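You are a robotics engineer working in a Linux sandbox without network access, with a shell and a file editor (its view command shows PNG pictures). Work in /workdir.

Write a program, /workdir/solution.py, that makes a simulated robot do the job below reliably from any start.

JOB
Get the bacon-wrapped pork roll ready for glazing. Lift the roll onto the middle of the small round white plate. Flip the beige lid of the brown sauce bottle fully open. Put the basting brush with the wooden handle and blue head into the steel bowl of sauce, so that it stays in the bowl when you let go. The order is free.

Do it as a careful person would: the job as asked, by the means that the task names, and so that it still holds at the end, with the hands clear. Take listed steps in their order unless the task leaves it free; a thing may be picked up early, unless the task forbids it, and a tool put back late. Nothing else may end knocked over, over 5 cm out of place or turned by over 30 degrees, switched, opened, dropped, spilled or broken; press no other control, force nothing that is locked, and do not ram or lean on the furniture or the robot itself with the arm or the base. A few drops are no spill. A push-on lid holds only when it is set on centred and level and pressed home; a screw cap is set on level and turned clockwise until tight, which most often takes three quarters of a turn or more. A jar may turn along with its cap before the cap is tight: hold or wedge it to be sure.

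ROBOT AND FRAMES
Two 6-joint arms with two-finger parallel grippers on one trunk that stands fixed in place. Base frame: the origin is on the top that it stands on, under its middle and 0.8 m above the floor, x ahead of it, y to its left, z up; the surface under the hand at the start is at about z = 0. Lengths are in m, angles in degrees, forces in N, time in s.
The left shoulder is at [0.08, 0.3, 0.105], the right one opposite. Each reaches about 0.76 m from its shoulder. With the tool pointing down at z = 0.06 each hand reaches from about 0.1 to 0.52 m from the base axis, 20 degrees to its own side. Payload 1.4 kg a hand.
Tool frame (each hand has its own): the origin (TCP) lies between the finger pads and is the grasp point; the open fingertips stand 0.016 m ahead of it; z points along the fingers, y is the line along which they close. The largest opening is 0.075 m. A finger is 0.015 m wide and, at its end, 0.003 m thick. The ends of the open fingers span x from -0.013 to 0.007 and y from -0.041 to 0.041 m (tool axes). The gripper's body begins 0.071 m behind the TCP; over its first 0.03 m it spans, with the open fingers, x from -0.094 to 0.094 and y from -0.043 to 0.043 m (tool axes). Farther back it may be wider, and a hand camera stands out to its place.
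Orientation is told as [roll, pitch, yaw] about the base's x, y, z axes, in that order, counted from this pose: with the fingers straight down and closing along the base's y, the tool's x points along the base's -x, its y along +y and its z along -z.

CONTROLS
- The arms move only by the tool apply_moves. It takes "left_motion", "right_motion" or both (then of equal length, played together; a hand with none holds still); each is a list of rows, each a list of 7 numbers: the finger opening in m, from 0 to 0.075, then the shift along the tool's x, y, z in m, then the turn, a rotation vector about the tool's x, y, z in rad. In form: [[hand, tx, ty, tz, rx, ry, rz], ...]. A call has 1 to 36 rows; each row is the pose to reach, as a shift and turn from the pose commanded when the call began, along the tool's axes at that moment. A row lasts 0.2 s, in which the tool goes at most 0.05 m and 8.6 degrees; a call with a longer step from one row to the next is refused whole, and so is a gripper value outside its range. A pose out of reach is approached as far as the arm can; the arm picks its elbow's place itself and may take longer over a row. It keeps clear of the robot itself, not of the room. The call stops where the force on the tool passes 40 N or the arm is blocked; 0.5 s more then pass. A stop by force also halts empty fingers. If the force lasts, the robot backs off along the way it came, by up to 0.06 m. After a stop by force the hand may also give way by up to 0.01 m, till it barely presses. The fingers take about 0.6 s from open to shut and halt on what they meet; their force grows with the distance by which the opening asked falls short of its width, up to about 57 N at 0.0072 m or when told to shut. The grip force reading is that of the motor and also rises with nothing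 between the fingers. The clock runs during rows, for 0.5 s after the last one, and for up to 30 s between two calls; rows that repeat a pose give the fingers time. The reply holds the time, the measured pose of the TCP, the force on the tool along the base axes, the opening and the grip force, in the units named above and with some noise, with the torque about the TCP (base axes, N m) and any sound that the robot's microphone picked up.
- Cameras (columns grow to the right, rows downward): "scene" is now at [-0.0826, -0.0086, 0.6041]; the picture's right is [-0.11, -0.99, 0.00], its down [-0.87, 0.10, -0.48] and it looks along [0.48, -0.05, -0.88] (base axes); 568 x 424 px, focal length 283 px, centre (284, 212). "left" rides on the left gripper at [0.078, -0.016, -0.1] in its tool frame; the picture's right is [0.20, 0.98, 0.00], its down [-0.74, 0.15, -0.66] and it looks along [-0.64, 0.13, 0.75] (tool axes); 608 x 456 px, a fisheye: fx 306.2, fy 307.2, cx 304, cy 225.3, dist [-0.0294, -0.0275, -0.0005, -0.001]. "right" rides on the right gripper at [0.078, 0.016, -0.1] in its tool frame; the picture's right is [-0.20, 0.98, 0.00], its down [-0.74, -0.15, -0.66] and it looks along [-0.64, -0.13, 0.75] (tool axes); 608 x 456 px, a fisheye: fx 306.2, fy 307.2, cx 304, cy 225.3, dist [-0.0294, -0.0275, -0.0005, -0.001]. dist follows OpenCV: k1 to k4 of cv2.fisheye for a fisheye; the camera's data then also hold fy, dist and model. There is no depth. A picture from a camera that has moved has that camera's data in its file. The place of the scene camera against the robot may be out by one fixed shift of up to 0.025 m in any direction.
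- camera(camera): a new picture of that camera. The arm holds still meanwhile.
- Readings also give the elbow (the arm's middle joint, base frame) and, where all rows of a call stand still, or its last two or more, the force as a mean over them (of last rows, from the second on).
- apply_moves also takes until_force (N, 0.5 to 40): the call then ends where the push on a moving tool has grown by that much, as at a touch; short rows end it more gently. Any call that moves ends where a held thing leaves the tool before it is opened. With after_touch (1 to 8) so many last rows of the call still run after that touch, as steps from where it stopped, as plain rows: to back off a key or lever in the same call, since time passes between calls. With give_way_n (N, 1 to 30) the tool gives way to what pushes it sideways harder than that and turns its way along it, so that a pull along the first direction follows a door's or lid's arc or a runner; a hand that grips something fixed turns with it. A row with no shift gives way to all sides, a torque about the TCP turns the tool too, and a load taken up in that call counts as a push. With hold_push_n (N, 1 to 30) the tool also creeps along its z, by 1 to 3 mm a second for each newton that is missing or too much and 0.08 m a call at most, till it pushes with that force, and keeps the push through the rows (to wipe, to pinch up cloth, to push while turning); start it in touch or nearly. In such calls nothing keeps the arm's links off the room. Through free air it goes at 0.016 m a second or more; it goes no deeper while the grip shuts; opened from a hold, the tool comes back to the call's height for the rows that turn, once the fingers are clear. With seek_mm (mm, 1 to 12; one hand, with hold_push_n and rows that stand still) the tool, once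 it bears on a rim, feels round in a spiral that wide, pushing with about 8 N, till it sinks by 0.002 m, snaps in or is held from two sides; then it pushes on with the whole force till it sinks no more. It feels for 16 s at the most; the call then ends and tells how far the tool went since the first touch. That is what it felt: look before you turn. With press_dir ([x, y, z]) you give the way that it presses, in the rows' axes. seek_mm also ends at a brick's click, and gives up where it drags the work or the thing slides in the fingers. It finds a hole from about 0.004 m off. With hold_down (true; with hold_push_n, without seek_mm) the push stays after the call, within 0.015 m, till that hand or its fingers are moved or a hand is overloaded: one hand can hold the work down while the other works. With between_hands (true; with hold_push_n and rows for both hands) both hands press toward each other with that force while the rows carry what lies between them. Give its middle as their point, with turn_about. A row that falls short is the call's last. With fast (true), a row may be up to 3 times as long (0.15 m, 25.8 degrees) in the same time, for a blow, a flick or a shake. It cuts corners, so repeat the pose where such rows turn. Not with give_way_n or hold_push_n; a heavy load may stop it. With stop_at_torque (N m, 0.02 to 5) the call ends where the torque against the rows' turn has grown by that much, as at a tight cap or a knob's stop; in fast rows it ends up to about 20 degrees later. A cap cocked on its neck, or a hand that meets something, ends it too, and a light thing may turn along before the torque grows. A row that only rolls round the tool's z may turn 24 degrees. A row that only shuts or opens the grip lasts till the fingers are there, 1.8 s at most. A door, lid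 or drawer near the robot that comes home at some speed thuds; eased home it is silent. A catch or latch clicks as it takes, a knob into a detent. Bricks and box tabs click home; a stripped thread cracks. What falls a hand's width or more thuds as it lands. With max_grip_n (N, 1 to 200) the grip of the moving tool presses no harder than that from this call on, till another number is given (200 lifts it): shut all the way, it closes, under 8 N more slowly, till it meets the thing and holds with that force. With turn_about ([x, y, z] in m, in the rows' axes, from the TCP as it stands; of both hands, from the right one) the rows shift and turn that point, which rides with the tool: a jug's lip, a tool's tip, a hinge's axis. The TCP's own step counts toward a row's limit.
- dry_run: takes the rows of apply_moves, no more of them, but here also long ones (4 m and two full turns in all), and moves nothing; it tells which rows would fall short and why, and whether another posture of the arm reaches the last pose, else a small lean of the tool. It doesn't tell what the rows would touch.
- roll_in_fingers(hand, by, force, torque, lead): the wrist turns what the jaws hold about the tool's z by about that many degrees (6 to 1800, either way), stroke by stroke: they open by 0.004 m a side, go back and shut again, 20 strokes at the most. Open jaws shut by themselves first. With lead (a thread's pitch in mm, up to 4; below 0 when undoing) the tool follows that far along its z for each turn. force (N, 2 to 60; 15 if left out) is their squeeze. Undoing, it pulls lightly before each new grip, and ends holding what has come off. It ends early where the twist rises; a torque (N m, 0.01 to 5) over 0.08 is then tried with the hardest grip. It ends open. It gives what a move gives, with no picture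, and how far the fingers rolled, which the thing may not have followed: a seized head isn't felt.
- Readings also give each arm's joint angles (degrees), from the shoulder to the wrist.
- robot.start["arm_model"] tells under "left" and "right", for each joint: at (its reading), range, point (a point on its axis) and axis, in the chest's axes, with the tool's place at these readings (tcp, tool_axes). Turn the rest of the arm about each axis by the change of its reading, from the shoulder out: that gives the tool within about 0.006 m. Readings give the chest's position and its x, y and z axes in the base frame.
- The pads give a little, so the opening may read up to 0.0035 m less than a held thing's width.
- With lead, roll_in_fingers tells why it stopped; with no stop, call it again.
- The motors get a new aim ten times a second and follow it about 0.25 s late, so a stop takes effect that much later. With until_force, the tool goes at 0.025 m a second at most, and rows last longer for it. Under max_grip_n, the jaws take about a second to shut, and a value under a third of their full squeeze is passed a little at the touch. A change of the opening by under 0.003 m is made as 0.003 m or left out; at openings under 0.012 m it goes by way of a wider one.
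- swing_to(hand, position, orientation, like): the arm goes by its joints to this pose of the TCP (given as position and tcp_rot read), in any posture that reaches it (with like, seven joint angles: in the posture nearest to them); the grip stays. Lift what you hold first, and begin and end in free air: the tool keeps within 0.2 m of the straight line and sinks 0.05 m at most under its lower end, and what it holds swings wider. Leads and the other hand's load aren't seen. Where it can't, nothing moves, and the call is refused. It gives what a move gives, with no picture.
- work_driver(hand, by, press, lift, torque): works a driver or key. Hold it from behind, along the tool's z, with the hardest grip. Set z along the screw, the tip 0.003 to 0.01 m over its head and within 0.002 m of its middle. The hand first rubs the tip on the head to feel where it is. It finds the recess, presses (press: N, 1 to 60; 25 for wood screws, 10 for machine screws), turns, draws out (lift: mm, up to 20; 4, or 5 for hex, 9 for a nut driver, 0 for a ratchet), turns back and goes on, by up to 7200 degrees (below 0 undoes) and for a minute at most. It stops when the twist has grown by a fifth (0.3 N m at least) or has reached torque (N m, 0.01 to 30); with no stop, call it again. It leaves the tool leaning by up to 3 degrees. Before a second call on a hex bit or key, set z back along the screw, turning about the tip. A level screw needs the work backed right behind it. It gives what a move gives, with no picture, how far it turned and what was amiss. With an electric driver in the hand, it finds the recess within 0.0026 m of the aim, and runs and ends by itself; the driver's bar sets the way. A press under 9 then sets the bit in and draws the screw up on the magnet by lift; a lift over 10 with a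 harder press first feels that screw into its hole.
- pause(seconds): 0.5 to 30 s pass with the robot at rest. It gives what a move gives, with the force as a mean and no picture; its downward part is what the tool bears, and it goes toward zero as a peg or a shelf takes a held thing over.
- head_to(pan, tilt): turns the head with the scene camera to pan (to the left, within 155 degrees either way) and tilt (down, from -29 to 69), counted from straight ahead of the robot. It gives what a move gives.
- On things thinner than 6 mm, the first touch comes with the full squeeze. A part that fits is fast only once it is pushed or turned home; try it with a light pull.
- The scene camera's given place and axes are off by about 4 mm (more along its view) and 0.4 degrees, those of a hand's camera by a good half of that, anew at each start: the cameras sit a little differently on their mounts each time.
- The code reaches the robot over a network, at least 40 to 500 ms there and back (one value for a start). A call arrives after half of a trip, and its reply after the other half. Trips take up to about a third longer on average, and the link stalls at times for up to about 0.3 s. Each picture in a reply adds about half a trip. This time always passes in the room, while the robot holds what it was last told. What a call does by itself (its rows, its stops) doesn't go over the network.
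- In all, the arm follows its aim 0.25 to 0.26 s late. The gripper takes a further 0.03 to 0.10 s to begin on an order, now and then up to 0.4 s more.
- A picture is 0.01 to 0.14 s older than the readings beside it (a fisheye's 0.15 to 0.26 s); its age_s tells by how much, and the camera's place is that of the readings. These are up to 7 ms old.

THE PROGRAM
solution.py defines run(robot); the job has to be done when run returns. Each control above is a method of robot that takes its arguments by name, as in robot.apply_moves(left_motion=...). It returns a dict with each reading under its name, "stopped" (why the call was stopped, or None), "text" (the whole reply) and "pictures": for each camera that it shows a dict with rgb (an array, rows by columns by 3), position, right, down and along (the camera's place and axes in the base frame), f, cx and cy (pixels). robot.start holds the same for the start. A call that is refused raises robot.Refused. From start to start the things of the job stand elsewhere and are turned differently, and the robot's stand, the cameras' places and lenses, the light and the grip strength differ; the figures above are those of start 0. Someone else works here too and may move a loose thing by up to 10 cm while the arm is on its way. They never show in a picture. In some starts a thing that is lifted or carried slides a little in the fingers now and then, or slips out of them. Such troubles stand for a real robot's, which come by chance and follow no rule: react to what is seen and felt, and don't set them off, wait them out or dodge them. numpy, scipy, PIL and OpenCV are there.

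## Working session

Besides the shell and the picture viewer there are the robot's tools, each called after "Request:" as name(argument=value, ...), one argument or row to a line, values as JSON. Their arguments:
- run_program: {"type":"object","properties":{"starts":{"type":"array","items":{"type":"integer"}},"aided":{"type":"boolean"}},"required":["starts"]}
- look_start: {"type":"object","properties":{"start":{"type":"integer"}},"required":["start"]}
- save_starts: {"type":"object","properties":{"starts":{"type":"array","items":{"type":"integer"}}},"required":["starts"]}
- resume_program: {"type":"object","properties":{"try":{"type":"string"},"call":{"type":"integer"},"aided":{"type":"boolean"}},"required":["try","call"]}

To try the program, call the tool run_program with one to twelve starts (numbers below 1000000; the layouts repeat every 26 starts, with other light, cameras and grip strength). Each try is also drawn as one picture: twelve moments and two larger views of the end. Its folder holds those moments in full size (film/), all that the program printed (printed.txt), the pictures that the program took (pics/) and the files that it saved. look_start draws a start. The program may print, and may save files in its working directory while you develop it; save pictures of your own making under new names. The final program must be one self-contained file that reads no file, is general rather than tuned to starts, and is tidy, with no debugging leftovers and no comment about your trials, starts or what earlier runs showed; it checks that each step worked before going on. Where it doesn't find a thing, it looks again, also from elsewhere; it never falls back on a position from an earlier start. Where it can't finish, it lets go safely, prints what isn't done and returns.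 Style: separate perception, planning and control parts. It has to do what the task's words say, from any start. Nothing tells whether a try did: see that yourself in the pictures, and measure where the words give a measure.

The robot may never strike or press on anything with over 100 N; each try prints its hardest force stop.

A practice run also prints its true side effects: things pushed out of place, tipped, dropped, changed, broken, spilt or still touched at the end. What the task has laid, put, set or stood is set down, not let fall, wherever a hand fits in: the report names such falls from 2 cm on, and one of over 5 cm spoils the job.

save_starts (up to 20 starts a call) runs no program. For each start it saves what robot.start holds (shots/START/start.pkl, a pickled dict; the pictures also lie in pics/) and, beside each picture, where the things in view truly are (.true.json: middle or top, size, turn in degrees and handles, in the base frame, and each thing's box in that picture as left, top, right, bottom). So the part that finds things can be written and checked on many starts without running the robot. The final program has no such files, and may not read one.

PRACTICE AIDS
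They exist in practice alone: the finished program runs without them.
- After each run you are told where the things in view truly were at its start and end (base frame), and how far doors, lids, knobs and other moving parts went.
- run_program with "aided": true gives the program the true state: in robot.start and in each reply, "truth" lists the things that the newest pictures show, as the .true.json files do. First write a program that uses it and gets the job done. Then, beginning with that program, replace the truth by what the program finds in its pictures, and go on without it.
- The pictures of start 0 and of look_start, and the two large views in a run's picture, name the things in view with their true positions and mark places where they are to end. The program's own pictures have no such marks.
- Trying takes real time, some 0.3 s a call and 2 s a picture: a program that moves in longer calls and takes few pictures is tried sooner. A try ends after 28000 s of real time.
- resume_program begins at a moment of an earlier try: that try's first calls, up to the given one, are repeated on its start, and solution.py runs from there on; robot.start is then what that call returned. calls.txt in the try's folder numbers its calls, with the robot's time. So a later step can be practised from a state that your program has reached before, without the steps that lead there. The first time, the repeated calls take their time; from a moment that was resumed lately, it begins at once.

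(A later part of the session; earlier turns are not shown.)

Request:
run_program(
  starts=[37,38,39,40],
  aided=true,
)

```text
start 37: the program ran to its end; ended at 236 s after 140 calls; force stops 0; side effects: none; picture: runs/023_start37/film.png
truly, at the start (base frame, m): bacon-wrapped pork roll middle [0.438, 0.234, 0.043]; side plate top [0.38, -0.07, 0.006], turned -90.0 degrees; sauce flip lid middle [0.239, 0.05, 0.191], turned to -0.0 degrees (shut 0.0, open 150.0); pastry brush middle [0.251, -0.221, 0.022], turned -92.0 degrees; steel sauce bowl middle [0.44, -0.235, 0.026], turned -90.0 degrees; clear zip bag middle [0.466, 0.237, 0.02], its own corners [[0.355, 0.385, 0.02], [0.329, 0.113, 0.02], [0.578, 0.089, 0.02], [0.604, 0.361, 0.02]], 100% lying open; slab of sliced bacon middle [0.354, 0.424, 0.026]; black sifter cap middle [0.542, 0.398, 0.145], turned -90.0 degrees; ham slice middle [0.487, -0.387, 0.003], its own corners [[0.437, -0.337, 0.003], [0.437, -0.437, 0.003], [0.537, -0.437, 0.003], [0.537, -0.337, 0.003]], 100% lying open; barbecue rub shaker middle [0.542, 0.398, 0.086], turned -90.0 degrees; pounded pork cutlet middle [0.376, -0.436, 0.007]; bacon wrapper middle [0.346, 0.448, 0.018], its own corners [[0.187, 0.49, 0.023], [0.229, 0.318, 0.0], [0.525, 0.415, 0.02], [0.382, 0.546, 0.07]], 99% lying open; white prep tray middle [0.485, -0.44, 0.008], turned -90.0 degrees; tongs middle [0.268, -0.436, 0.015], turned -90.0 degrees; bamboo cutting board middle [0.59, 0.237, 0.01], turned -92.0 degrees; Swiss cheese slice middle [0.487, -0.495, 0.003], its own corners [[0.442, -0.45, 0.003], [0.442, -0.54, 0.003], [0.532, -0.54, 0.003], [0.532, -0.45, 0.003]], 100% lying open
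truly, at the end (base frame, m): bacon-wrapped pork roll middle [0.377, -0.076, 0.029]; side plate top [0.38, -0.07, 0.006], turned -90.0 degrees; sauce flip lid middle [0.282, 0.05, 0.195], turned to 150.0 degrees (shut 0.0, open 150.0); pastry brush middle [0.438, -0.181, 0.058], turned -88.0 degrees; steel sauce bowl middle [0.44, -0.236, 0.026], turned -89.0 degrees; slab of sliced bacon middle [0.354, 0.424, 0.026]; tongs middle [0.268, -0.436, 0.015], turned -90.0 degrees; bacon wrapper middle [0.346, 0.448, 0.018], its own corners [[0.187, 0.49, 0.023], [0.229, 0.318, 0.0], [0.525, 0.415, 0.02], [0.382, 0.546, 0.07]], 99% lying open; shaker flap middle [0.539, 0.392, 0.167], turned to 62.0 degrees (shut 0.0, open 130.0); pounded pork cutlet middle [0.376, -0.436, 0.007]; black sifter cap middle [0.542, 0.398, 0.145], turned -90.0 degrees; barbecue sauce bottle middle [0.24, 0.05, 0.093], turned -91.0 degrees; clear zip bag middle [0.465, 0.236, 0.02], its own corners [[0.355, 0.386, 0.02], [0.326, 0.113, 0.02], [0.575, 0.087, 0.02], [0.604, 0.359, 0.02]], 100% lying open; barbecue rub shaker middle [0.542, 0.398, 0.086], turned -90.0 degrees; ham slice middle [0.487, -0.387, 0.003], its own corners [[0.437, -0.337, 0.003], [0.437, -0.437, 0.003], [0.537, -0.437, 0.003], [0.537, -0.337, 0.003]], 100% lying open; white prep tray middle [0.485, -0.44, 0.008], turned -90.0 degrees
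truly, parts that move: sauce flip lid turns from 0 (shut) to 150 (open) degrees: -0 at the start, -0 to 150 on the way, 150 at the end; shaker flap turns from 0 (shut) to 130 (open) degrees: 62 at the start, 62 to 62 on the way, 62 at the end
Lid open: the bottle has moved.
All three steps are done.

start 38: the program ran to its end; ended at 262 s after 156 calls; force stops 0; side effects: none; picture: runs/023_start38/film.png
truly, at the start (base frame, m): bacon-wrapped pork roll middle [0.438, 0.284, 0.043]; side plate top [0.38, -0.02, 0.006], turned -90.0 degrees; sauce flip lid middle [0.239, 0.1, 0.191], turned to -0.0 degrees (shut 0.0, open 150.0); pastry brush middle [0.251, -0.171, 0.022], turned -92.0 degrees; steel sauce bowl middle [0.44, -0.185, 0.026], turned -90.0 degrees; clear zip bag middle [0.466, 0.287, 0.02], its own corners [[0.355, 0.435, 0.02], [0.329, 0.163, 0.02], [0.578, 0.139, 0.02], [0.604, 0.411, 0.02]], 100% lying open; pounded pork cutlet middle [0.376, -0.386, 0.007]; ham slice middle [0.487, -0.337, 0.003], its own corners [[0.437, -0.287, 0.003], [0.437, -0.387, 0.003], [0.537, -0.387, 0.003], [0.537, -0.287, 0.003]], 100% lying open; white prep tray middle [0.485, -0.39, 0.008], turned -90.0 degrees; tongs middle [0.268, -0.386, 0.015], turned -90.0 degrees; shaker flap middle [0.539, 0.442, 0.167], turned to 62.0 degrees (shut 0.0, open 130.0); black sifter cap middle [0.542, 0.448, 0.145], turned -90.0 degrees; slab of sliced bacon middle [0.354, 0.474, 0.026]; Swiss cheese slice middle [0.487, -0.445, 0.003], its own corners [[0.442, -0.4, 0.003], [0.442, -0.49, 0.003], [0.532, -0.49, 0.003], [0.532, -0.4, 0.003]], 100% lying open; barbecue rub shaker middle [0.542, 0.448, 0.086], turned -90.0 degrees; bamboo cutting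 board middle [0.59, 0.287, 0.01], turned -92.0 degrees
truly, at the end (base frame, m): bacon-wrapped pork roll middle [0.381, -0.022, 0.029]; side plate top [0.38, -0.02, 0.006], turned -90.0 degrees; sauce flip lid middle [0.281, 0.1, 0.195], turned to 150.0 degrees (shut 0.0, open 150.0); pastry brush middle [0.446, -0.132, 0.057], turned -99.0 degrees; steel sauce bowl middle [0.44, -0.186, 0.026], turned -89.0 degrees; tongs middle [0.268, -0.386, 0.015], turned -90.0 degrees; barbecue sauce bottle middle [0.239, 0.1, 0.093], turned -90.0 degrees; pounded pork cutlet middle [0.376, -0.386, 0.007]; slab of sliced bacon middle [0.354, 0.474, 0.026]; bacon wrapper middle [0.346, 0.498, 0.018], its own corners [[0.187, 0.54, 0.023], [0.229, 0.368, 0.0], [0.525, 0.465, 0.02], [0.382, 0.596, 0.07]], 99% lying open; shaker flap middle [0.539, 0.442, 0.167], turned to 62.0 degrees (shut 0.0, open 130.0); clear zip bag middle [0.465, 0.288, 0.02], its own corners [[0.356, 0.437, 0.02], [0.327, 0.165, 0.02], [0.575, 0.138, 0.02], [0.604, 0.411, 0.02]], 100% lying open; black sifter cap middle [0.542, 0.448, 0.145], turned -90.0 degrees; ham slice middle [0.487, -0.337, 0.003], its own corners [[0.437, -0.287, 0.003], [0.437, -0.387, 0.003], [0.537, -0.387, 0.003], [0.537, -0.287, 0.003]], 100% lying open; white prep tray middle [0.485, -0.39, 0.008], turned -90.0 degrees; barbecue rub shaker middle [0.542, 0.448, 0.086], turned -90.0 degrees
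truly, parts that move: sauce flip lid turns from 0 (shut) to 150 (open) degrees: -0 at the start, -0 to 150 on the way, 150 at the end; shaker flap turns from 0 (shut) to 130 (open) degrees: 62 at the start, 62 to 62 on the way, 62 at the end
Roll onto the plate: the left arm was stopped: stopped in row 3 (left hand): the held thing left the tool; the commanded pose is now the measured one.
Lid open: the bottle has moved.
All three steps are done.

start 39: the program ran to its end; ended at 625 s after 271 calls; force stops 0; side effects: none; picture: runs/023_start39/film.png
truly, at the start (base frame, m): bacon-wrapped pork roll middle [0.438, 0.184, 0.043]; side plate top [0.38, -0.12, 0.006], turned -90.0 degrees; sauce flip lid middle [0.239, 0.0, 0.191], turned to -0.0 degrees (shut 0.0, open 150.0); pastry brush middle [0.251, -0.271, 0.022], turned -92.0 degrees; steel sauce bowl middle [0.44, -0.285, 0.026], turned -90.0 degrees; slab of sliced bacon middle [0.354, 0.374, 0.026]; bacon wrapper middle [0.346, 0.398, 0.018], its own corners [[0.187, 0.44, 0.023], [0.229, 0.268, 0.0], [0.525, 0.365, 0.02], [0.382, 0.496, 0.07]], 99% lying open; barbecue rub shaker middle [0.542, 0.348, 0.086], turned -90.0 degrees; clear zip bag middle [0.466, 0.187, 0.02], its own corners [[0.355, 0.335, 0.02], [0.329, 0.063, 0.02], [0.578, 0.039, 0.02], [0.604, 0.311, 0.02]], 100% lying open; ham slice middle [0.487, -0.437, 0.003], its own corners [[0.437, -0.387, 0.003], [0.437, -0.487, 0.003], [0.537, -0.487, 0.003], [0.537, -0.387, 0.003]], 100% lying open; side plate middle [0.38, -0.12, 0.01], turned -90.0 degrees; pounded pork cutlet middle [0.376, -0.486, 0.007]; bamboo cutting board middle [0.59, 0.187, 0.01], turned -92.0 degrees; white prep tray middle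 [0.485, -0.49, 0.008], turned -90.0 degrees; tongs middle [0.268, -0.486, 0.015], turned -90.0 degrees; bacon rasher middle [0.57, -0.49, 0.003], its own corners [[0.551, -0.383, 0.003], [0.552, -0.593, 0.003], [0.581, -0.597, 0.003], [0.584, -0.387, 0.003]], 100% lying open
truly, at the end (base frame, m): bacon-wrapped pork roll middle [0.379, -0.12, 0.029]; side plate top [0.38, -0.12, 0.006], turned -90.0 degrees; sauce flip lid middle [0.239, 0.0, 0.191], turned to -0.0 degrees (shut 0.0, open 150.0); pastry brush middle [0.14, -0.224, 0.005], turned -27.0 degrees; steel sauce bowl middle [0.44, -0.285, 0.026], turned -90.0 degrees; slab of sliced bacon middle [0.354, 0.374, 0.026]; bacon wrapper middle [0.346, 0.398, 0.018], its own corners [[0.187, 0.44, 0.023], [0.229, 0.268, 0.0], [0.525, 0.365, 0.02], [0.382, 0.496, 0.07]], 99% lying open; shaker flap middle [0.539, 0.342, 0.167], turned to 62.0 degrees (shut 0.0, open 130.0); tongs middle [0.259, -0.486, 0.015], turned -86.0 degrees; black sifter cap middle [0.542, 0.348, 0.145], turned -90.0 degrees; barbecue rub shaker middle [0.542, 0.348, 0.086], turned -90.0 degrees; pounded pork cutlet middle [0.376, -0.486, 0.007]; clear zip bag middle [0.464, 0.187, 0.02], its own corners [[0.354, 0.336, 0.02], [0.326, 0.063, 0.02], [0.574, 0.038, 0.02], [0.602, 0.31, 0.02]], 100% lying open; side plate middle [0.38, -0.12, 0.01], turned -90.0 degrees; barbecue sauce bottle middle [0.24, 0.0, 0.093], turned -90.0 degrees; ham slice middle [0.487, -0.437, 0.003], its own corners [[0.437, -0.387, 0.003], [0.437, -0.487, 0.003], [0.537, -0.487, 0.003], [0.537, -0.387, 0.003]], 100% lying open
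truly, parts that move: sauce flip lid turns from 0 (shut) to 150 (open) degrees: -0 at the start, -0 to -0 on the way, -0 at the end; shaker flap turns from 0 (shut) to 130 (open) degrees: 62 at the start, 62 to 62 on the way, 62 at the end
Roll onto the plate: the roll cannot be brought to the plate.
Brush into the bowl: the fingers did not close on the brush.
Brush into the bowl: the fingers did not close on the brush.
Brush into the bowl: the fingers did not close on the brush.
Brush into the bowl: the fingers did not close on the brush.
Brush into the bowl: the fingers did not close on the brush.
Brush into the bowl: the fingers did not close on the brush.
Brush into the bowl: the fingers did not close on the brush.
Parking: no free way was found for the right arm.
Lid open: no free way was found for the right arm.
Parking: no free way was found for the right arm.
Lid open: no free way was found for the right arm.
Parking: no free way was found for the right arm.
Lid open: no free way was found for the right arm.
Parking: no free way was found for the right arm.
Lid open: no free way was found for the right arm.
Parking: no free way was found for the right arm.
Lid open: no free way was found for the right arm.
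Parking: no free way was found for the right arm.
Lid open: no free way was found for the right arm.
Parking: no free way was found for the right arm.
Lid open: no free way was found for the right arm.
Parking: no free way was found for the right arm.
Brush into the bowl: no free way was found for the right arm.
Parking: no free way was found for the right arm.
Brush into the bowl: the fingers did not close on the brush.
Brush into the bowl: the fingers did not close on the brush.
Brush into the bowl: the fingers did not close on the brush.
Brush into the bowl: the fingers did not close on the brush.
Brush into the bowl: the fingers did not close on the brush.
Brush into the bowl: the fingers did not close on the brush.
Not done: Brush into the bowl; Lid open.

start 40: the program ran to its end; ended at 272 s after 155 calls; force stops 0; side effects: none; picture: runs/023_start40/film.png
truly, at the start (base frame, m): bacon-wrapped pork roll middle [0.438, 0.234, 0.043]; side plate top [0.38, -0.07, 0.006], turned -90.0 degrees; sauce flip lid middle [0.239, 0.05, 0.191], turned to -0.0 degrees (shut 0.0, open 150.0); pastry brush middle [0.251, -0.221, 0.022], turned -92.0 degrees; steel sauce bowl middle [0.44, -0.235, 0.026], turned -90.0 degrees; clear zip bag middle [0.466, 0.237, 0.02], its own corners [[0.355, 0.385, 0.02], [0.329, 0.113, 0.02], [0.578, 0.089, 0.02], [0.604, 0.361, 0.02]], 100% lying open; slab of sliced bacon middle [0.354, 0.424, 0.026]; shaker flap middle [0.539, 0.392, 0.167], turned to 62.0 degrees (shut 0.0, open 130.0); barbecue rub shaker middle [0.542, 0.398, 0.086], turned -90.0 degrees; black sifter cap middle [0.542, 0.398, 0.145], turned -90.0 degrees; ham slice middle [0.487, -0.387, 0.003], its own corners [[0.437,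 -0.337, 0.003], [0.437, -0.437, 0.003], [0.537, -0.437, 0.003], [0.537, -0.337, 0.003]], 100% lying open; bacon wrapper middle [0.346, 0.448, 0.018], its own corners [[0.187, 0.49, 0.023], [0.229, 0.318, 0.0], [0.525, 0.415, 0.02], [0.382, 0.546, 0.07]], 99% lying open; pounded pork cutlet middle [0.376, -0.436, 0.007]; white prep tray middle [0.485, -0.44, 0.008], turned -90.0 degrees; tongs middle [0.268, -0.436, 0.015], turned -90.0 degrees; bamboo cutting board middle [0.59, 0.237, 0.01], turned -92.0 degrees
truly, at the end (base frame, m): bacon-wrapped pork roll middle [0.387, -0.072, 0.029]; side plate top [0.38, -0.07, 0.006], turned -90.0 degrees; sauce flip lid middle [0.28, 0.049, 0.195], turned to 150.0 degrees (shut 0.0, open 150.0); pastry brush middle [0.441, -0.179, 0.058], turned -92.0 degrees; steel sauce bowl middle [0.44, -0.235, 0.026], turned -90.0 degrees; slab of sliced bacon middle [0.354, 0.424, 0.026]; tongs middle [0.268, -0.436, 0.015], turned -90.0 degrees; bacon wrapper middle [0.346, 0.448, 0.018], its own corners [[0.187, 0.49, 0.023], [0.229, 0.318, 0.0], [0.525, 0.415, 0.02], [0.382, 0.546, 0.07]], 99% lying open; shaker flap middle [0.539, 0.392, 0.167], turned to 62.0 degrees (shut 0.0, open 130.0); black sifter cap middle [0.542, 0.398, 0.145], turned -90.0 degrees; pounded pork cutlet middle [0.376, -0.436, 0.007]; clear zip bag middle [0.465, 0.237, 0.02], its own corners [[0.356, 0.387, 0.02], [0.325, 0.115, 0.02], [0.574, 0.087, 0.02], [0.604, 0.359, 0.02]], 100% lying open; barbecue sauce bottle middle [0.239, 0.049, 0.093], turned -91.0 degrees; barbecue rub shaker middle [0.542, 0.398, 0.086], turned -90.0 degrees; ham slice middle [0.487, -0.387, 0.003], its own corners [[0.437, -0.337, 0.003], [0.437, -0.437, 0.003], [0.537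, -0.437, 0.003], [0.537, -0.337, 0.003]], 100% lying open; white prep tray middle [0.485, -0.44, 0.008], turned -90.0 degrees
truly, parts that move: sauce flip lid turns from 0 (shut) to 150 (open) degrees: -0 at the start, -0 to 150 on the way, 150 at the end; shaker flap turns from 0 (shut) to 130 (open) degrees: 62 at the start, 62 to 62 on the way, 62 at the end
Roll onto the plate: the roll cannot be brought to the plate.
Lid open: the bottle has moved.
All three steps are done.
```

```bash
cd /workdir && wc -l src/* && cat src/6_jobs.py
```

```text
  248 src/1_geometry.py
  188 src/2_calibration.py
  711 src/3_perception.py
  174 src/4_control.py
  402 src/5_planning.py
  366 src/6_jobs.py
 2089 total

# ---------------------------------------------------------------------------
# The jobs
# ---------------------------------------------------------------------------

ATTEMPTS = 7
# Left-hand poses above all that stands on the table: position, azimuth, dip, spin.
SURVEY = [((0.36, 0.30, 0.25), 0, 66, 0), ((0.40, 0.25, 0.23), -25, 68, 35),
          ((0.30, 0.22, 0.30), -15, 55, -35), ((0.27, 0.16, 0.31), -45, 50, 10),
          ((0.36, 0.12, 0.30), -45, 55, -25), ((0.25, 0.27, 0.26), -10, 58, 40),
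          ((0.265, 0.33, 0.225), -20, 66, -10)]
BUMP_FORCE = 12.0
TOUCH_FORCE = 4.0
TAB_FORCES = (3, 6, 8, 9.5, 11, 13, 15, 17, 19, 21, 24)


class Cook:
    """Looks, plans, acts and checks, step by step."""

    def __init__(self, robot):
        self.rig = Rig(robot)
        self.eyes = Eyes(self.rig)
        self.world = World()
        self.calibration = Calibration(self.rig.models)
        self.sights = {}  # per arm and thing: the directions in which the hand has looked at it

    # -- Getting about ------------------------------------------------------

    def space(self, arm, opening=0.0):
        return Space(self.world, arm, max(arm.opening, opening), arm.load)

    def go(self, arm, pose, opening=None):
        if arm.load is None:
            arm.run(self.space(arm, opening or 0.0).route(pose, CRUISE_HEIGHT, BRISK), grip=opening)
        else:
            arm.run(self.space(arm).route(pose, CARRY_HEIGHT, GENTLE))
        arm.resync()
        if np.linalg.norm(arm.pose[0] - pose[0]) > 0.025:
            raise Trouble(f"the {arm.hand} arm did not get where it was sent")

    def back_out(self, arm, distance=0.06):
        """Draws the hand back along its fingers, as far as it reaches."""
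        for share in (1.0, 0.7, 0.4):
            path = arm.solve_all(straight(arm.target, backed(arm.target, share * distance), *GENTLE), arm.aim, 0.0)
            if path is not None:
                arm.play(path)
                break
        arm.resync()

    def withdraw(self, arm):
        """Sets down whatever the hand holds, lets go and parks the arm."""
        if arm.load is not None:
            thing = arm.load.thing
            if arm.holding:
                lowest = self.space(arm).measure(arm.aim)[1]
                arm.feel(moved(arm.target, -(lowest + 0.003) * UP), 2 * TOUCH_FORCE)
            thing.adopt(thing.state_at(compose(arm.pose, arm.load.pose)))
        if arm.load is not None or arm.holding:
            arm.open(arm.opening + 0.026)
        gap, lowest = self.space(arm).measure(arm.aim)
        if gap < 0.015 or lowest < 0.05:
            self.back_out(arm)
        if np.linalg.norm(arm.pose[0] - home_pose(arm)[0]) > 0.02:
            self.go(arm, home_pose(arm))

    def withdraw_both(self):
        """A hand that holds something goes last."""
        for arm in sorted(self.rig.arms, key=lambda arm: arm.holding):
            try:
                self.withdraw(arm)
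            except Trouble as trouble:
                print(f"Parking: {trouble}.")

    # -- Looking ------------------------------------------------------------

    def survey(self, things, offset):
        """Calibrates both hands from high poses, and looks for the things in the views taken there."""
        shots = []
        for arm in self.rig.arms:
            poses = [(np.array([x + offset, y * arm.side, z]), pointing(azimuth * arm.side, dip, spin * arm.side))
                     for (x, y, z), azimuth, dip, spin in SURVEY]
            for q in [q for q in map(arm.solve, poses) if q is not None]:
                arm.run(arm.joint_path(arm.aim, q), grip=FULL_OPENING)
                arm.resync()
                shots.append((arm, arm.angles, self.eyes.hand(arm)))
                self.calibration.add(*shots[-1][1:])
            arm.run(arm.joint_path(arm.aim, arm.solve(home_pose(arm))))
            self.eyes.balance([view for owner, _, view in shots if owner is arm])
        if self.calibration.solve() > 1.5:
            raise Trouble("the hands' pictures do not agree with their poses")
        for arm, q, view in shots:
            view.position, view.rot = arm.model.camera_pose(q)
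        for thing in things:
            finds = []
            for arm in self.rig.arms:
                state, support = thing.detect([view for owner, _, view in shots if owner is arm])
                if support >= thing.enough:
                    finds.append((support - arm.distance(state), state))
            if finds:
                thing.adopt(max(finds, key=lambda find: find[0])[1])

    def prepare(self):
        arms = self.rig.arms
        postures = [(arm, q) for arm in arms for q in (arm.aim, arm.solve(home_pose(arm)))]
        self.survey(self.world.things, -0.015 if self.calibration.shots else 0.0)
        self.eyes.align_scene(self.eyes.scene(), self.world.known())
        self.refresh()
        self.world.set_clutter(self.calibration.landmarks(),
                               np.vstack([Body(arm, FULL_OPENING).spheres(q) for arm, q in postures]))

    def refresh(self):
        """Brings the places up to date with the scene camera; returns the things it does not show."""
        arms = self.rig.arms
        view = self.eyes.scene().without(
            np.vstack([Body(arm, arm.opening, arm.load).spheres(arm.angles) for arm in arms]))
        held = [arm.load.thing for arm in arms if arm.load is not None]
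        return [thing for thing in self.world.things if thing not in held and not thing.observe_from_afar(view)]

    def search(self, things):
        """With both arms parked: makes sure of these things, by the scene camera or else the hands."""
        missing = [thing for thing in self.refresh() if thing in things]
        if missing:
            self.survey(missing, np.random.uniform(-0.02, 0.01))
        for thing in missing:
            if thing.state is None:
                raise Trouble(f"the {thing.name} was not found")

    def nearest_arm(self, thing):
        return min(self.rig.arms, key=lambda arm: arm.distance(thing.place))

    def look(self, arm):
        """The hand's view, less what its own arm covers."""
        return self.eyes.hand(arm).without(Body(arm, arm.opening).parts(arm.angles)[2][:-2])

    def inspect(self, arm, things, unlike=()):
        """Goes where the hand's camera shows these things, best from a new side, and returns that view."""
        sights = self.sights.setdefault((arm, things[0]), [])
        earlier = len(sights)
        for _ in range(4):
            pose = self.space(arm).viewpoint(things, [*unlike, *sights[:earlier][-2:]], sights[earlier:])
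            sights.append(pose[1][:, 2])
            self.go(arm, pose)
            view = past_load(arm, self.look(arm))
            if all([thing.observe(view) for thing in things]):
                return view
        raise Trouble(f"the {arm.hand} hand does not see the " + " and the ".join(thing.name for thing in things))

    def confirm(self, arm, thing, within):
        """A look from where the hand is: the thing has to be where it was taken to be."""
        before, view = thing.place.copy(), self.look(arm)
        if not thing.observe(view):
            raise Trouble(f"the {thing.name} is no longer where it was")
        if flat_distance(before, thing.place) > within:
            raise Trouble(f"the {thing.name} has moved")
        return view

    def check_load(self, errand, arm):
        """Makes sure that the thing is still held, and sees how it sits in the fingers."""
        if not errand.WIDTHS[0] < arm.opening < errand.WIDTHS[1]:
            raise Trouble(f"the {errand.thing.name} is not between the fingers")
        thing, view = errand.thing, self.look(arm)
        thing.adopt(thing.state_at(compose(arm.pose, arm.load.pose)))
        if thing.observe_held(view):
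            arm.load = Load(thing, squared(compose(invert(arm.pose), thing.pose())))
        return past_load(arm, view)

    # -- The roll and the brush ----------------------------------------------

    def approach(self, errand):
        """Brings a hand over the thing, until the look from there agrees with the plan."""
        thing = errand.thing
        arm = self.nearest_arm(thing)
        self.inspect(arm, [thing], errand.approaches())
        arms = self.rig.arms
        for _ in range(4):
            grasp, planned = errand.plan_grasp(arms), thing.place.copy()
            if grasp.arm is not arm:
                self.withdraw(arm)
                arm = grasp.arm
            else:
                self.go(arm, errand.pick_poses(grasp)[0], grasp.opening)
                if thing.observe(self.look(arm)) and flat_distance(planned, thing.place) < 0.015:
                    return grasp
            self.inspect(arm, [thing], errand.approaches())
            if flat_distance(planned, thing.place) < 0.03:
                arms = [arm]
        raise Trouble(f"the {thing.name} does not stay in its place")

    def pick_up(self, errand):
        grasp = self.approach(errand)
        thing, arm = errand.thing, grasp.arm
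        _, grip, lifted = errand.pick_poses(grasp)
        errand.failed.append((arm, grasp.style))
        arm.line(backed(grip, errand.HOVER - 0.015))
        if arm.feel(backed(grip, errand.TOUCH_DOWN), BUMP_FORCE) > 0.008:
            raise Trouble(f"the fingers met something on their way to the {thing.name}")
        if errand.TOUCH_DOWN and arm.feel(backed(grip, -errand.OVERREACH), TOUCH_FORCE):
            arm.line(moved(arm.target, 0.0015 * UP))
        arm.shut(errand.GRIP_FORCE)
        if not errand.WIDTHS[0] < arm.opening < errand.WIDTHS[1]:
            arm.open(grasp.opening)
            raise Trouble(f"the fingers did not close on the {thing.name}")
        errand.failed.pop()
        errand.released = False
        place, _ = compose(invert(arm.pose), thing.pose())
        arm.load = Load(thing, squared((place * [1, 0, 1], grasp.pose[1].T)))
        arm.line(lifted)
        self.check_load(errand, arm)
        return arm

    def set_down(self, errand, arm):
        self.refresh()
        for _ in range(4):
            direction = errand.plan_drop(arm)
            self.go(arm, errand.drop_poses(arm, arm.load, direction)[0])
            before = errand.goal.place.copy()
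            if not errand.goal.observe(self.check_load(errand, arm)):
                self.inspect(arm, [errand.goal])
            if flat_distance(before, errand.goal.place) < 0.018:
                break
        else:
            raise Trouble(f"the {errand.goal.name} does not stay in its place")
        _, over, near, _, _ = errand.drop_poses(arm, arm.load, direction)
        arm.line(over, near)
        self.check_load(errand, arm)
        _, _, near, home, _ = errand.drop_poses(arm, arm.load, direction)
        arm.settle(near)
        arm.feel(moved((arm.target[0], home[1]), home[0] - near[0]), TOUCH_FORCE)
        errand.thing.adopt(errand.thing.state_at(compose(arm.pose, arm.load.pose)))
        arm.open(arm.opening + 0.026)
        errand.released = True
        self.back_out(arm)

    def verify(self, errand, arm):
        """Looks at the thing and its goal, and in case of doubt again from another side."""
        for _ in range(2):
            self.inspect(arm, [errand.goal, errand.thing])
            if errand.is_done():
                return True
        return False

    def carry(self, errand):
        self.search([errand.thing, errand.goal])
        if errand.released and errand.is_done():
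            arm = self.nearest_arm(errand.goal)
            if self.verify(errand, arm):
                return
            self.withdraw(arm)
        arm = self.pick_up(errand)
        self.set_down(errand, arm)
        errand.thing.observe(self.look(arm))
        if not self.verify(errand, arm):
            raise Trouble(f"the {errand.thing.name} does not lie as it should in the {errand.goal.name}")

    # -- The lid --------------------------------------------------------------

    def study_bottle(self):
        """Finds the tab of the shut lid, by the scene camera and the hands."""
        bottle, views = self.world.bottle, [self.eyes.scene()]
        for arm in 2 * self.rig.arms:
            views.append(self.inspect(arm, [bottle]))
            self.withdraw(arm)
            if len(views) > 2 and bottle.find_tab(views):
                return
        raise Trouble("the lid's tab was not made out")

    def hold_bottle(self, plan):
        """The opening hand watches the bottle while the other one goes to it and takes hold."""
        bottle, holder, opener = self.world.bottle, plan.holder, plan.opener
        planned = bottle.place.copy()
        self.inspect(holder, [bottle])
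        if flat_distance(planned, bottle.place) > 0.02:
            raise Trouble("the bottle has moved")
        before, grip = plan.hold_poses()
        self.go(holder, before, FULL_OPENING)
        opener.shut(15)
        self.go(opener, plan.watching())
        self.confirm(opener, bottle, 0.018)
        holder.settle(before)
        if holder.feel(moved(holder.target, grip[0] - before[0]), BUMP_FORCE) > 0.008:
            raise Trouble("the fingers met something on their way to the bottle")
        holder.shut(30)
        if abs(holder.opening - 2 * Bottle.RADIUS) > 0.007:
            raise Trouble("the fingers did not close on the bottle")

    def read_lid(self, plan):
        bottle = self.world.bottle
        if not bottle.find_lid(self.confirm(plan.opener, bottle, 0.02)):
            raise Trouble("the lid cannot be seen")
        return bottle.angle

    def snap_lid(self, plan):
        """Lifts the tab ever harder until it gives, while the bottle is held down."""
        holder, opener = plan.holder, plan.opener
        relaxed = holder.aim
        holder.press(relaxed, -6.0 * UP, holder.pose[0])
        opener.line(plan.before_tab())
        self.confirm(opener, self.world.bottle, 0.01)
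        before, under = plan.before_tab(), plan.under_tab()
        opener.line(before)
        opener.settle(before)
        opener.line(moved(opener.target, under[0] - before[0]), pace=SLOW)
        q = opener.path_through([moved(opener.target, 0.003 * UP)], SLOW)[-1]
        tip = compose(under, (plan.FINGERTIP, np.eye(3)))[0]
        for force in TAB_FORCES:
            opener.press(q, force * UP - (1.5 + 0.1 * force) * level(self.world.bottle.tab), tip)
            if compose(opener.pose, (plan.FINGERTIP, np.eye(3)))[0][2] - tip[2] > 0.018:
                break
        holder.run(holder.joint_path(holder.aim, relaxed, SLOW))
        opener.line(moved(opener.target, 0.012 * level(self.world.bottle.tab)), plan.watching())

    def open_lid(self):
        bottle = self.world.bottle
        self.search([bottle])
        if bottle.angle < 10:
            self.study_bottle()
        plan = LidPlan.choose(self.world, self.rig)
        self.hold_bottle(plan)
        beyond = 8
        for _ in range(5):
            angle = self.read_lid(plan)
            if angle >= plan.FULLY_OPEN - 4:
                break
            if angle < 20:
                self.snap_lid(plan)
                plan.reach += 0.002
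            else:
                plan.opener.line(*plan.sweep(angle, plan.FULLY_OPEN + beyond), pace=SLOW, rest=2)
                plan.opener.line(*plan.unsweep(), plan.watching())
                beyond += 7
        plan.holder.open(FULL_OPENING)
        self.back_out(plan.holder)
        if self.read_lid(plan) < plan.FULLY_OPEN - 6:
            raise Trouble("the lid is not fully open")

    # -- All together ---------------------------------------------------------

    def attempt(self, title, job, *arguments):
        for _ in range(ATTEMPTS):
            try:
                job(*arguments)
                return True
            except Trouble as trouble:
                print(f"{title}: {trouble}.")
            finally:
                self.withdraw_both()
        return False

    def work(self):
        """Returns what is left undone."""
        errands = {"Roll onto the plate": RollErrand(self.world), "Brush into the bowl": BrushErrand(self.world)}
        lid = "Lid open"
        if not self.attempt("Looking round", self.prepare):
            return [*errands, lid]
        done = {title: self.attempt(title, self.carry, errand) for title, errand in errands.items()}
        done[lid] = self.attempt(lid, self.open_lid)
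        self.refresh()
        for title, errand in errands.items():
            if not done[title] or not errand.is_done():
                done[title] = self.attempt(title, self.carry, errand)
        return [title for title in done if not done[title]]


def run(robot):
    undone = Cook(robot).work()
    print("Not done: " + "; ".join(undone) + "." if undone else "All three steps are done.")
```

```bash
cd /workdir && ls runs | tail -8 && cat runs/023_start39/printed.txt | head -60 && wc -l runs/023_start39/log.txt && cat dev/inject2.py dev/log.py
```

```text
022_start33
022_start34
022_start35
022_start36
023_start37
023_start38
023_start39
023_start40
Roll onto the plate: the roll cannot be brought to the plate.
Brush into the bowl: the fingers did not close on the brush.
Brush into the bowl: the fingers did not close on the brush.
Brush into the bowl: the fingers did not close on the brush.
Brush into the bowl: the fingers did not close on the brush.
Brush into the bowl: the fingers did not close on the brush.
Brush into the bowl: the fingers did not close on the brush.
Brush into the bowl: the fingers did not close on the brush.
Parking: no free way was found for the right arm.
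Lid open: no free way was found for the right arm.
Parking: no free way was found for the right arm.
Lid open: no free way was found for the right arm.
Parking: no free way was found for the right arm.
Lid open: no free way was found for the right arm.
Parking: no free way was found for the right arm.
Lid open: no free way was found for the right arm.
Parking: no free way was found for the right arm.
Lid open: no free way was found for the right arm.
Parking: no free way was found for the right arm.
Lid open: no free way was found for the right arm.
Parking: no free way was found for the right arm.
Lid open: no free way was found for the right arm.
Parking: no free way was found for the right arm.
Brush into the bowl: no free way was found for the right arm.
Parking: no free way was found for the right arm.
Brush into the bowl: the fingers did not close on the brush.
Brush into the bowl: the fingers did not close on the brush.
Brush into the bowl: the fingers did not close on the brush.
Brush into the bowl: the fingers did not close on the brush.
Brush into the bowl: the fingers did not close on the brush.
Brush into the bowl: the fingers did not close on the brush.
Not done: Brush into the bowl; Lid open.
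324 runs/023_start39/log.txt


# ---- dev only: shifted beliefs
_rng=np.random.default_rng()
_todo={'roll','plate','bowl','bottle'}
_R=dict(roll=.05,plate=.1,bowl=.058,bottle=.032)
def _shift(w,th):
    if th.name not in _todo: return
    _todo.discard(th.name)
    for _ in range(300):
        d=_rng.uniform(.05,.1)*level(_rng.uniform(0,360)); p=th.place+d
        if p[0]<.47 and p[0]>.22 and all(flat_distance(p,getattr(w,n).place)>_R[n]+_R[th.name]-.01 for n in _R if n!=th.name and not(n=='roll' and th.name=='plate')): break
    else: return
    th.state[:3]+=d; th.views=[]; dlog('INJECT shift',th.name,d)
_pg=Errand.plan_grasp
def _w(self,arms): _shift(self.world,self.thing); return _pg(self,arms)
Errand.plan_grasp=_w
_pd=Errand.plan_drop
def _w(self,arm): _shift(self.world,self.goal); return _pd(self,arm)
Errand.plan_drop=_w
_ch=LidPlan.choose.__func__
def _w(cls,world,rig): _shift(world,world.bottle); return _ch(cls,world,rig)
LidPlan.choose=classmethod(_w)


# ---- dev only
import pickle, os, sys, time
np.set_printoptions(precision=4,suppress=True,linewidth=190)
_LOG=open('log.txt','w')
def dlog(*a): print(*a,file=_LOG,flush=True)
_n=[0]; _calls=[0]; _RIG=[None]; _cpu=[time.process_time()]
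_call=Rig.call
def _c(self,control,**a):
    _RIG[0]=self; _calls[0]+=1; r=_call(self,control,**a); return r
Rig.call=_c
_play=Arm.play
def _p(self,path,grip=None,rest=1,**o):
    cpu=time.process_time()-_cpu[0]
    why=_play(self,path,grip,rest,**o); r=self.rig.reply; _cpu[0]=time.process_time()
    f=sys._getframe(1); names=[]
    while f and len(names)<3:
        if f.f_code.co_name not in('run','line','_w'): names.append(f.f_code.co_name)
        f=f.f_back
    if 'survey' not in names or why: dlog(f"#{_calls[0]} {self.hand[0]} t{r['clock']:.0f} cpu{cpu:.1f} {'<'.join(names[:2])} n{len(path)} aim",self.target[0].round(3),'err',((self.pose[0]-self.target[0])*1000).round(1),'F',r[self.hand+'_contact_force'],'w',self.opening,why or '',*[l for l in r['text'].split('\n') if 'sound' in l or 'hear' in l])
    return why
Arm.play=_p
def _save(v,rig,arm=None):
    _n[0]+=1; v.n=_n[0]
    pickle.dump(dict(rgb=v.rgb,usable=np.packbits(v.usable),pic={k:x for k,x in rig.reply['pictures'][v.camera].items() if k!='rgb'},pose=(v.position,v.rot),tool=arm and arm.pose,hand=v.camera,q=arm and arm.angles,grey=v.grey,truth=rig.reply.get('truth'),t=rig.reply['clock']),open(f'v{_n[0]:03d}.pkl','wb'))
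    return v
_h=Eyes.hand; _s=Eyes.scene
Eyes.hand=lambda self,arm:_save(_h(self,arm),self.rig,arm)
Eyes.scene=lambda self:_save(_s(self),self.rig)
def _tr(name):
    key={'plate':'side plate','bowl':'steel sauce bowl','roll':'bacon-wrapped pork roll','brush':'pastry brush','bottle':'sauce flip lid'}[name]
    for t in _RIG[0].reply.get('truth') or []:
        if t['name']==key: return ('T',t.get('centre',t.get('top')),t.get('yaw',''),t.get('tilt',''),t.get('now',''))
    return ()
_det=Thing.detect
def _d(self,views,*a):
    st,su=_det(self,views,*a); dlog('   detect',self.name,'v%d'%views[-1].n,views[-1].camera,st,round(su,2),*_tr(self.name)); return st,su
Thing.detect=_d
_cl=Cook.check_load
def _w(self,e,arm):
    b=arm.load.pose; v=_cl(self,e,arm); a=arm.load.pose; dlog('   load v%d'%v.n,(a[0]*1000).round(1),'change',((a[0]-b[0])*1000).round(1),round(angle_between(a[1],b[1]),1),e.thing.state,*_tr(e.thing.name)); return v
Cook.check_load=_w
def _wrap(cls,name,show):
    f=getattr(cls,name)
    def _w(self,*a,**k):
        r=f(self,*a,**k); dlog('  ',name,*show(self,r,*a)); return r
    setattr(cls,name,_w)
_wrap(Errand,'plan_grasp',lambda s,r,*a:(r.arm.hand,r.style,r.opening))
_wrap(Errand,'plan_drop',lambda s,r,*a:(r,))
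_wrap(Bottle,'find_tab',lambda s,r,*a:(r,s.tab))
_wrap(Bottle,'find_lid',lambda s,r,*a:(r,s.angle))
_wrap(Thing,'observe',lambda s,r,*a:(s.name,r,s.state))
_wrap(Eyes,'align_scene',lambda s,r,*a:(s.scene_shift,))
_wrap(World,'set_clutter',lambda s,r,*a:(len(s.clutter),))
_wrap(Calibration,'solve',lambda s,r,*a:(round(r,2),len(s.pairs),*[np.r_[m.errors[:6],m.errors[6:9]*1000].round(1) for m in s.models.values()]))
_wrap(Cook,'hold_bottle',lambda s,r,p:(p.holder.hand,round(heading(p.hold[:,2])),round(p.hold[2,2],2),p.slant,p.dip))
_wrap(Cook,'verify',lambda s,r,e,a:(r,round(flat_distance(e.thing.place,e.goal.place),4)))
_ti=Trouble.__init__
def _t(self,*a): Exception.__init__(self,*a); dlog('TROUBLE',*a)
Trouble.__init__=_t
```

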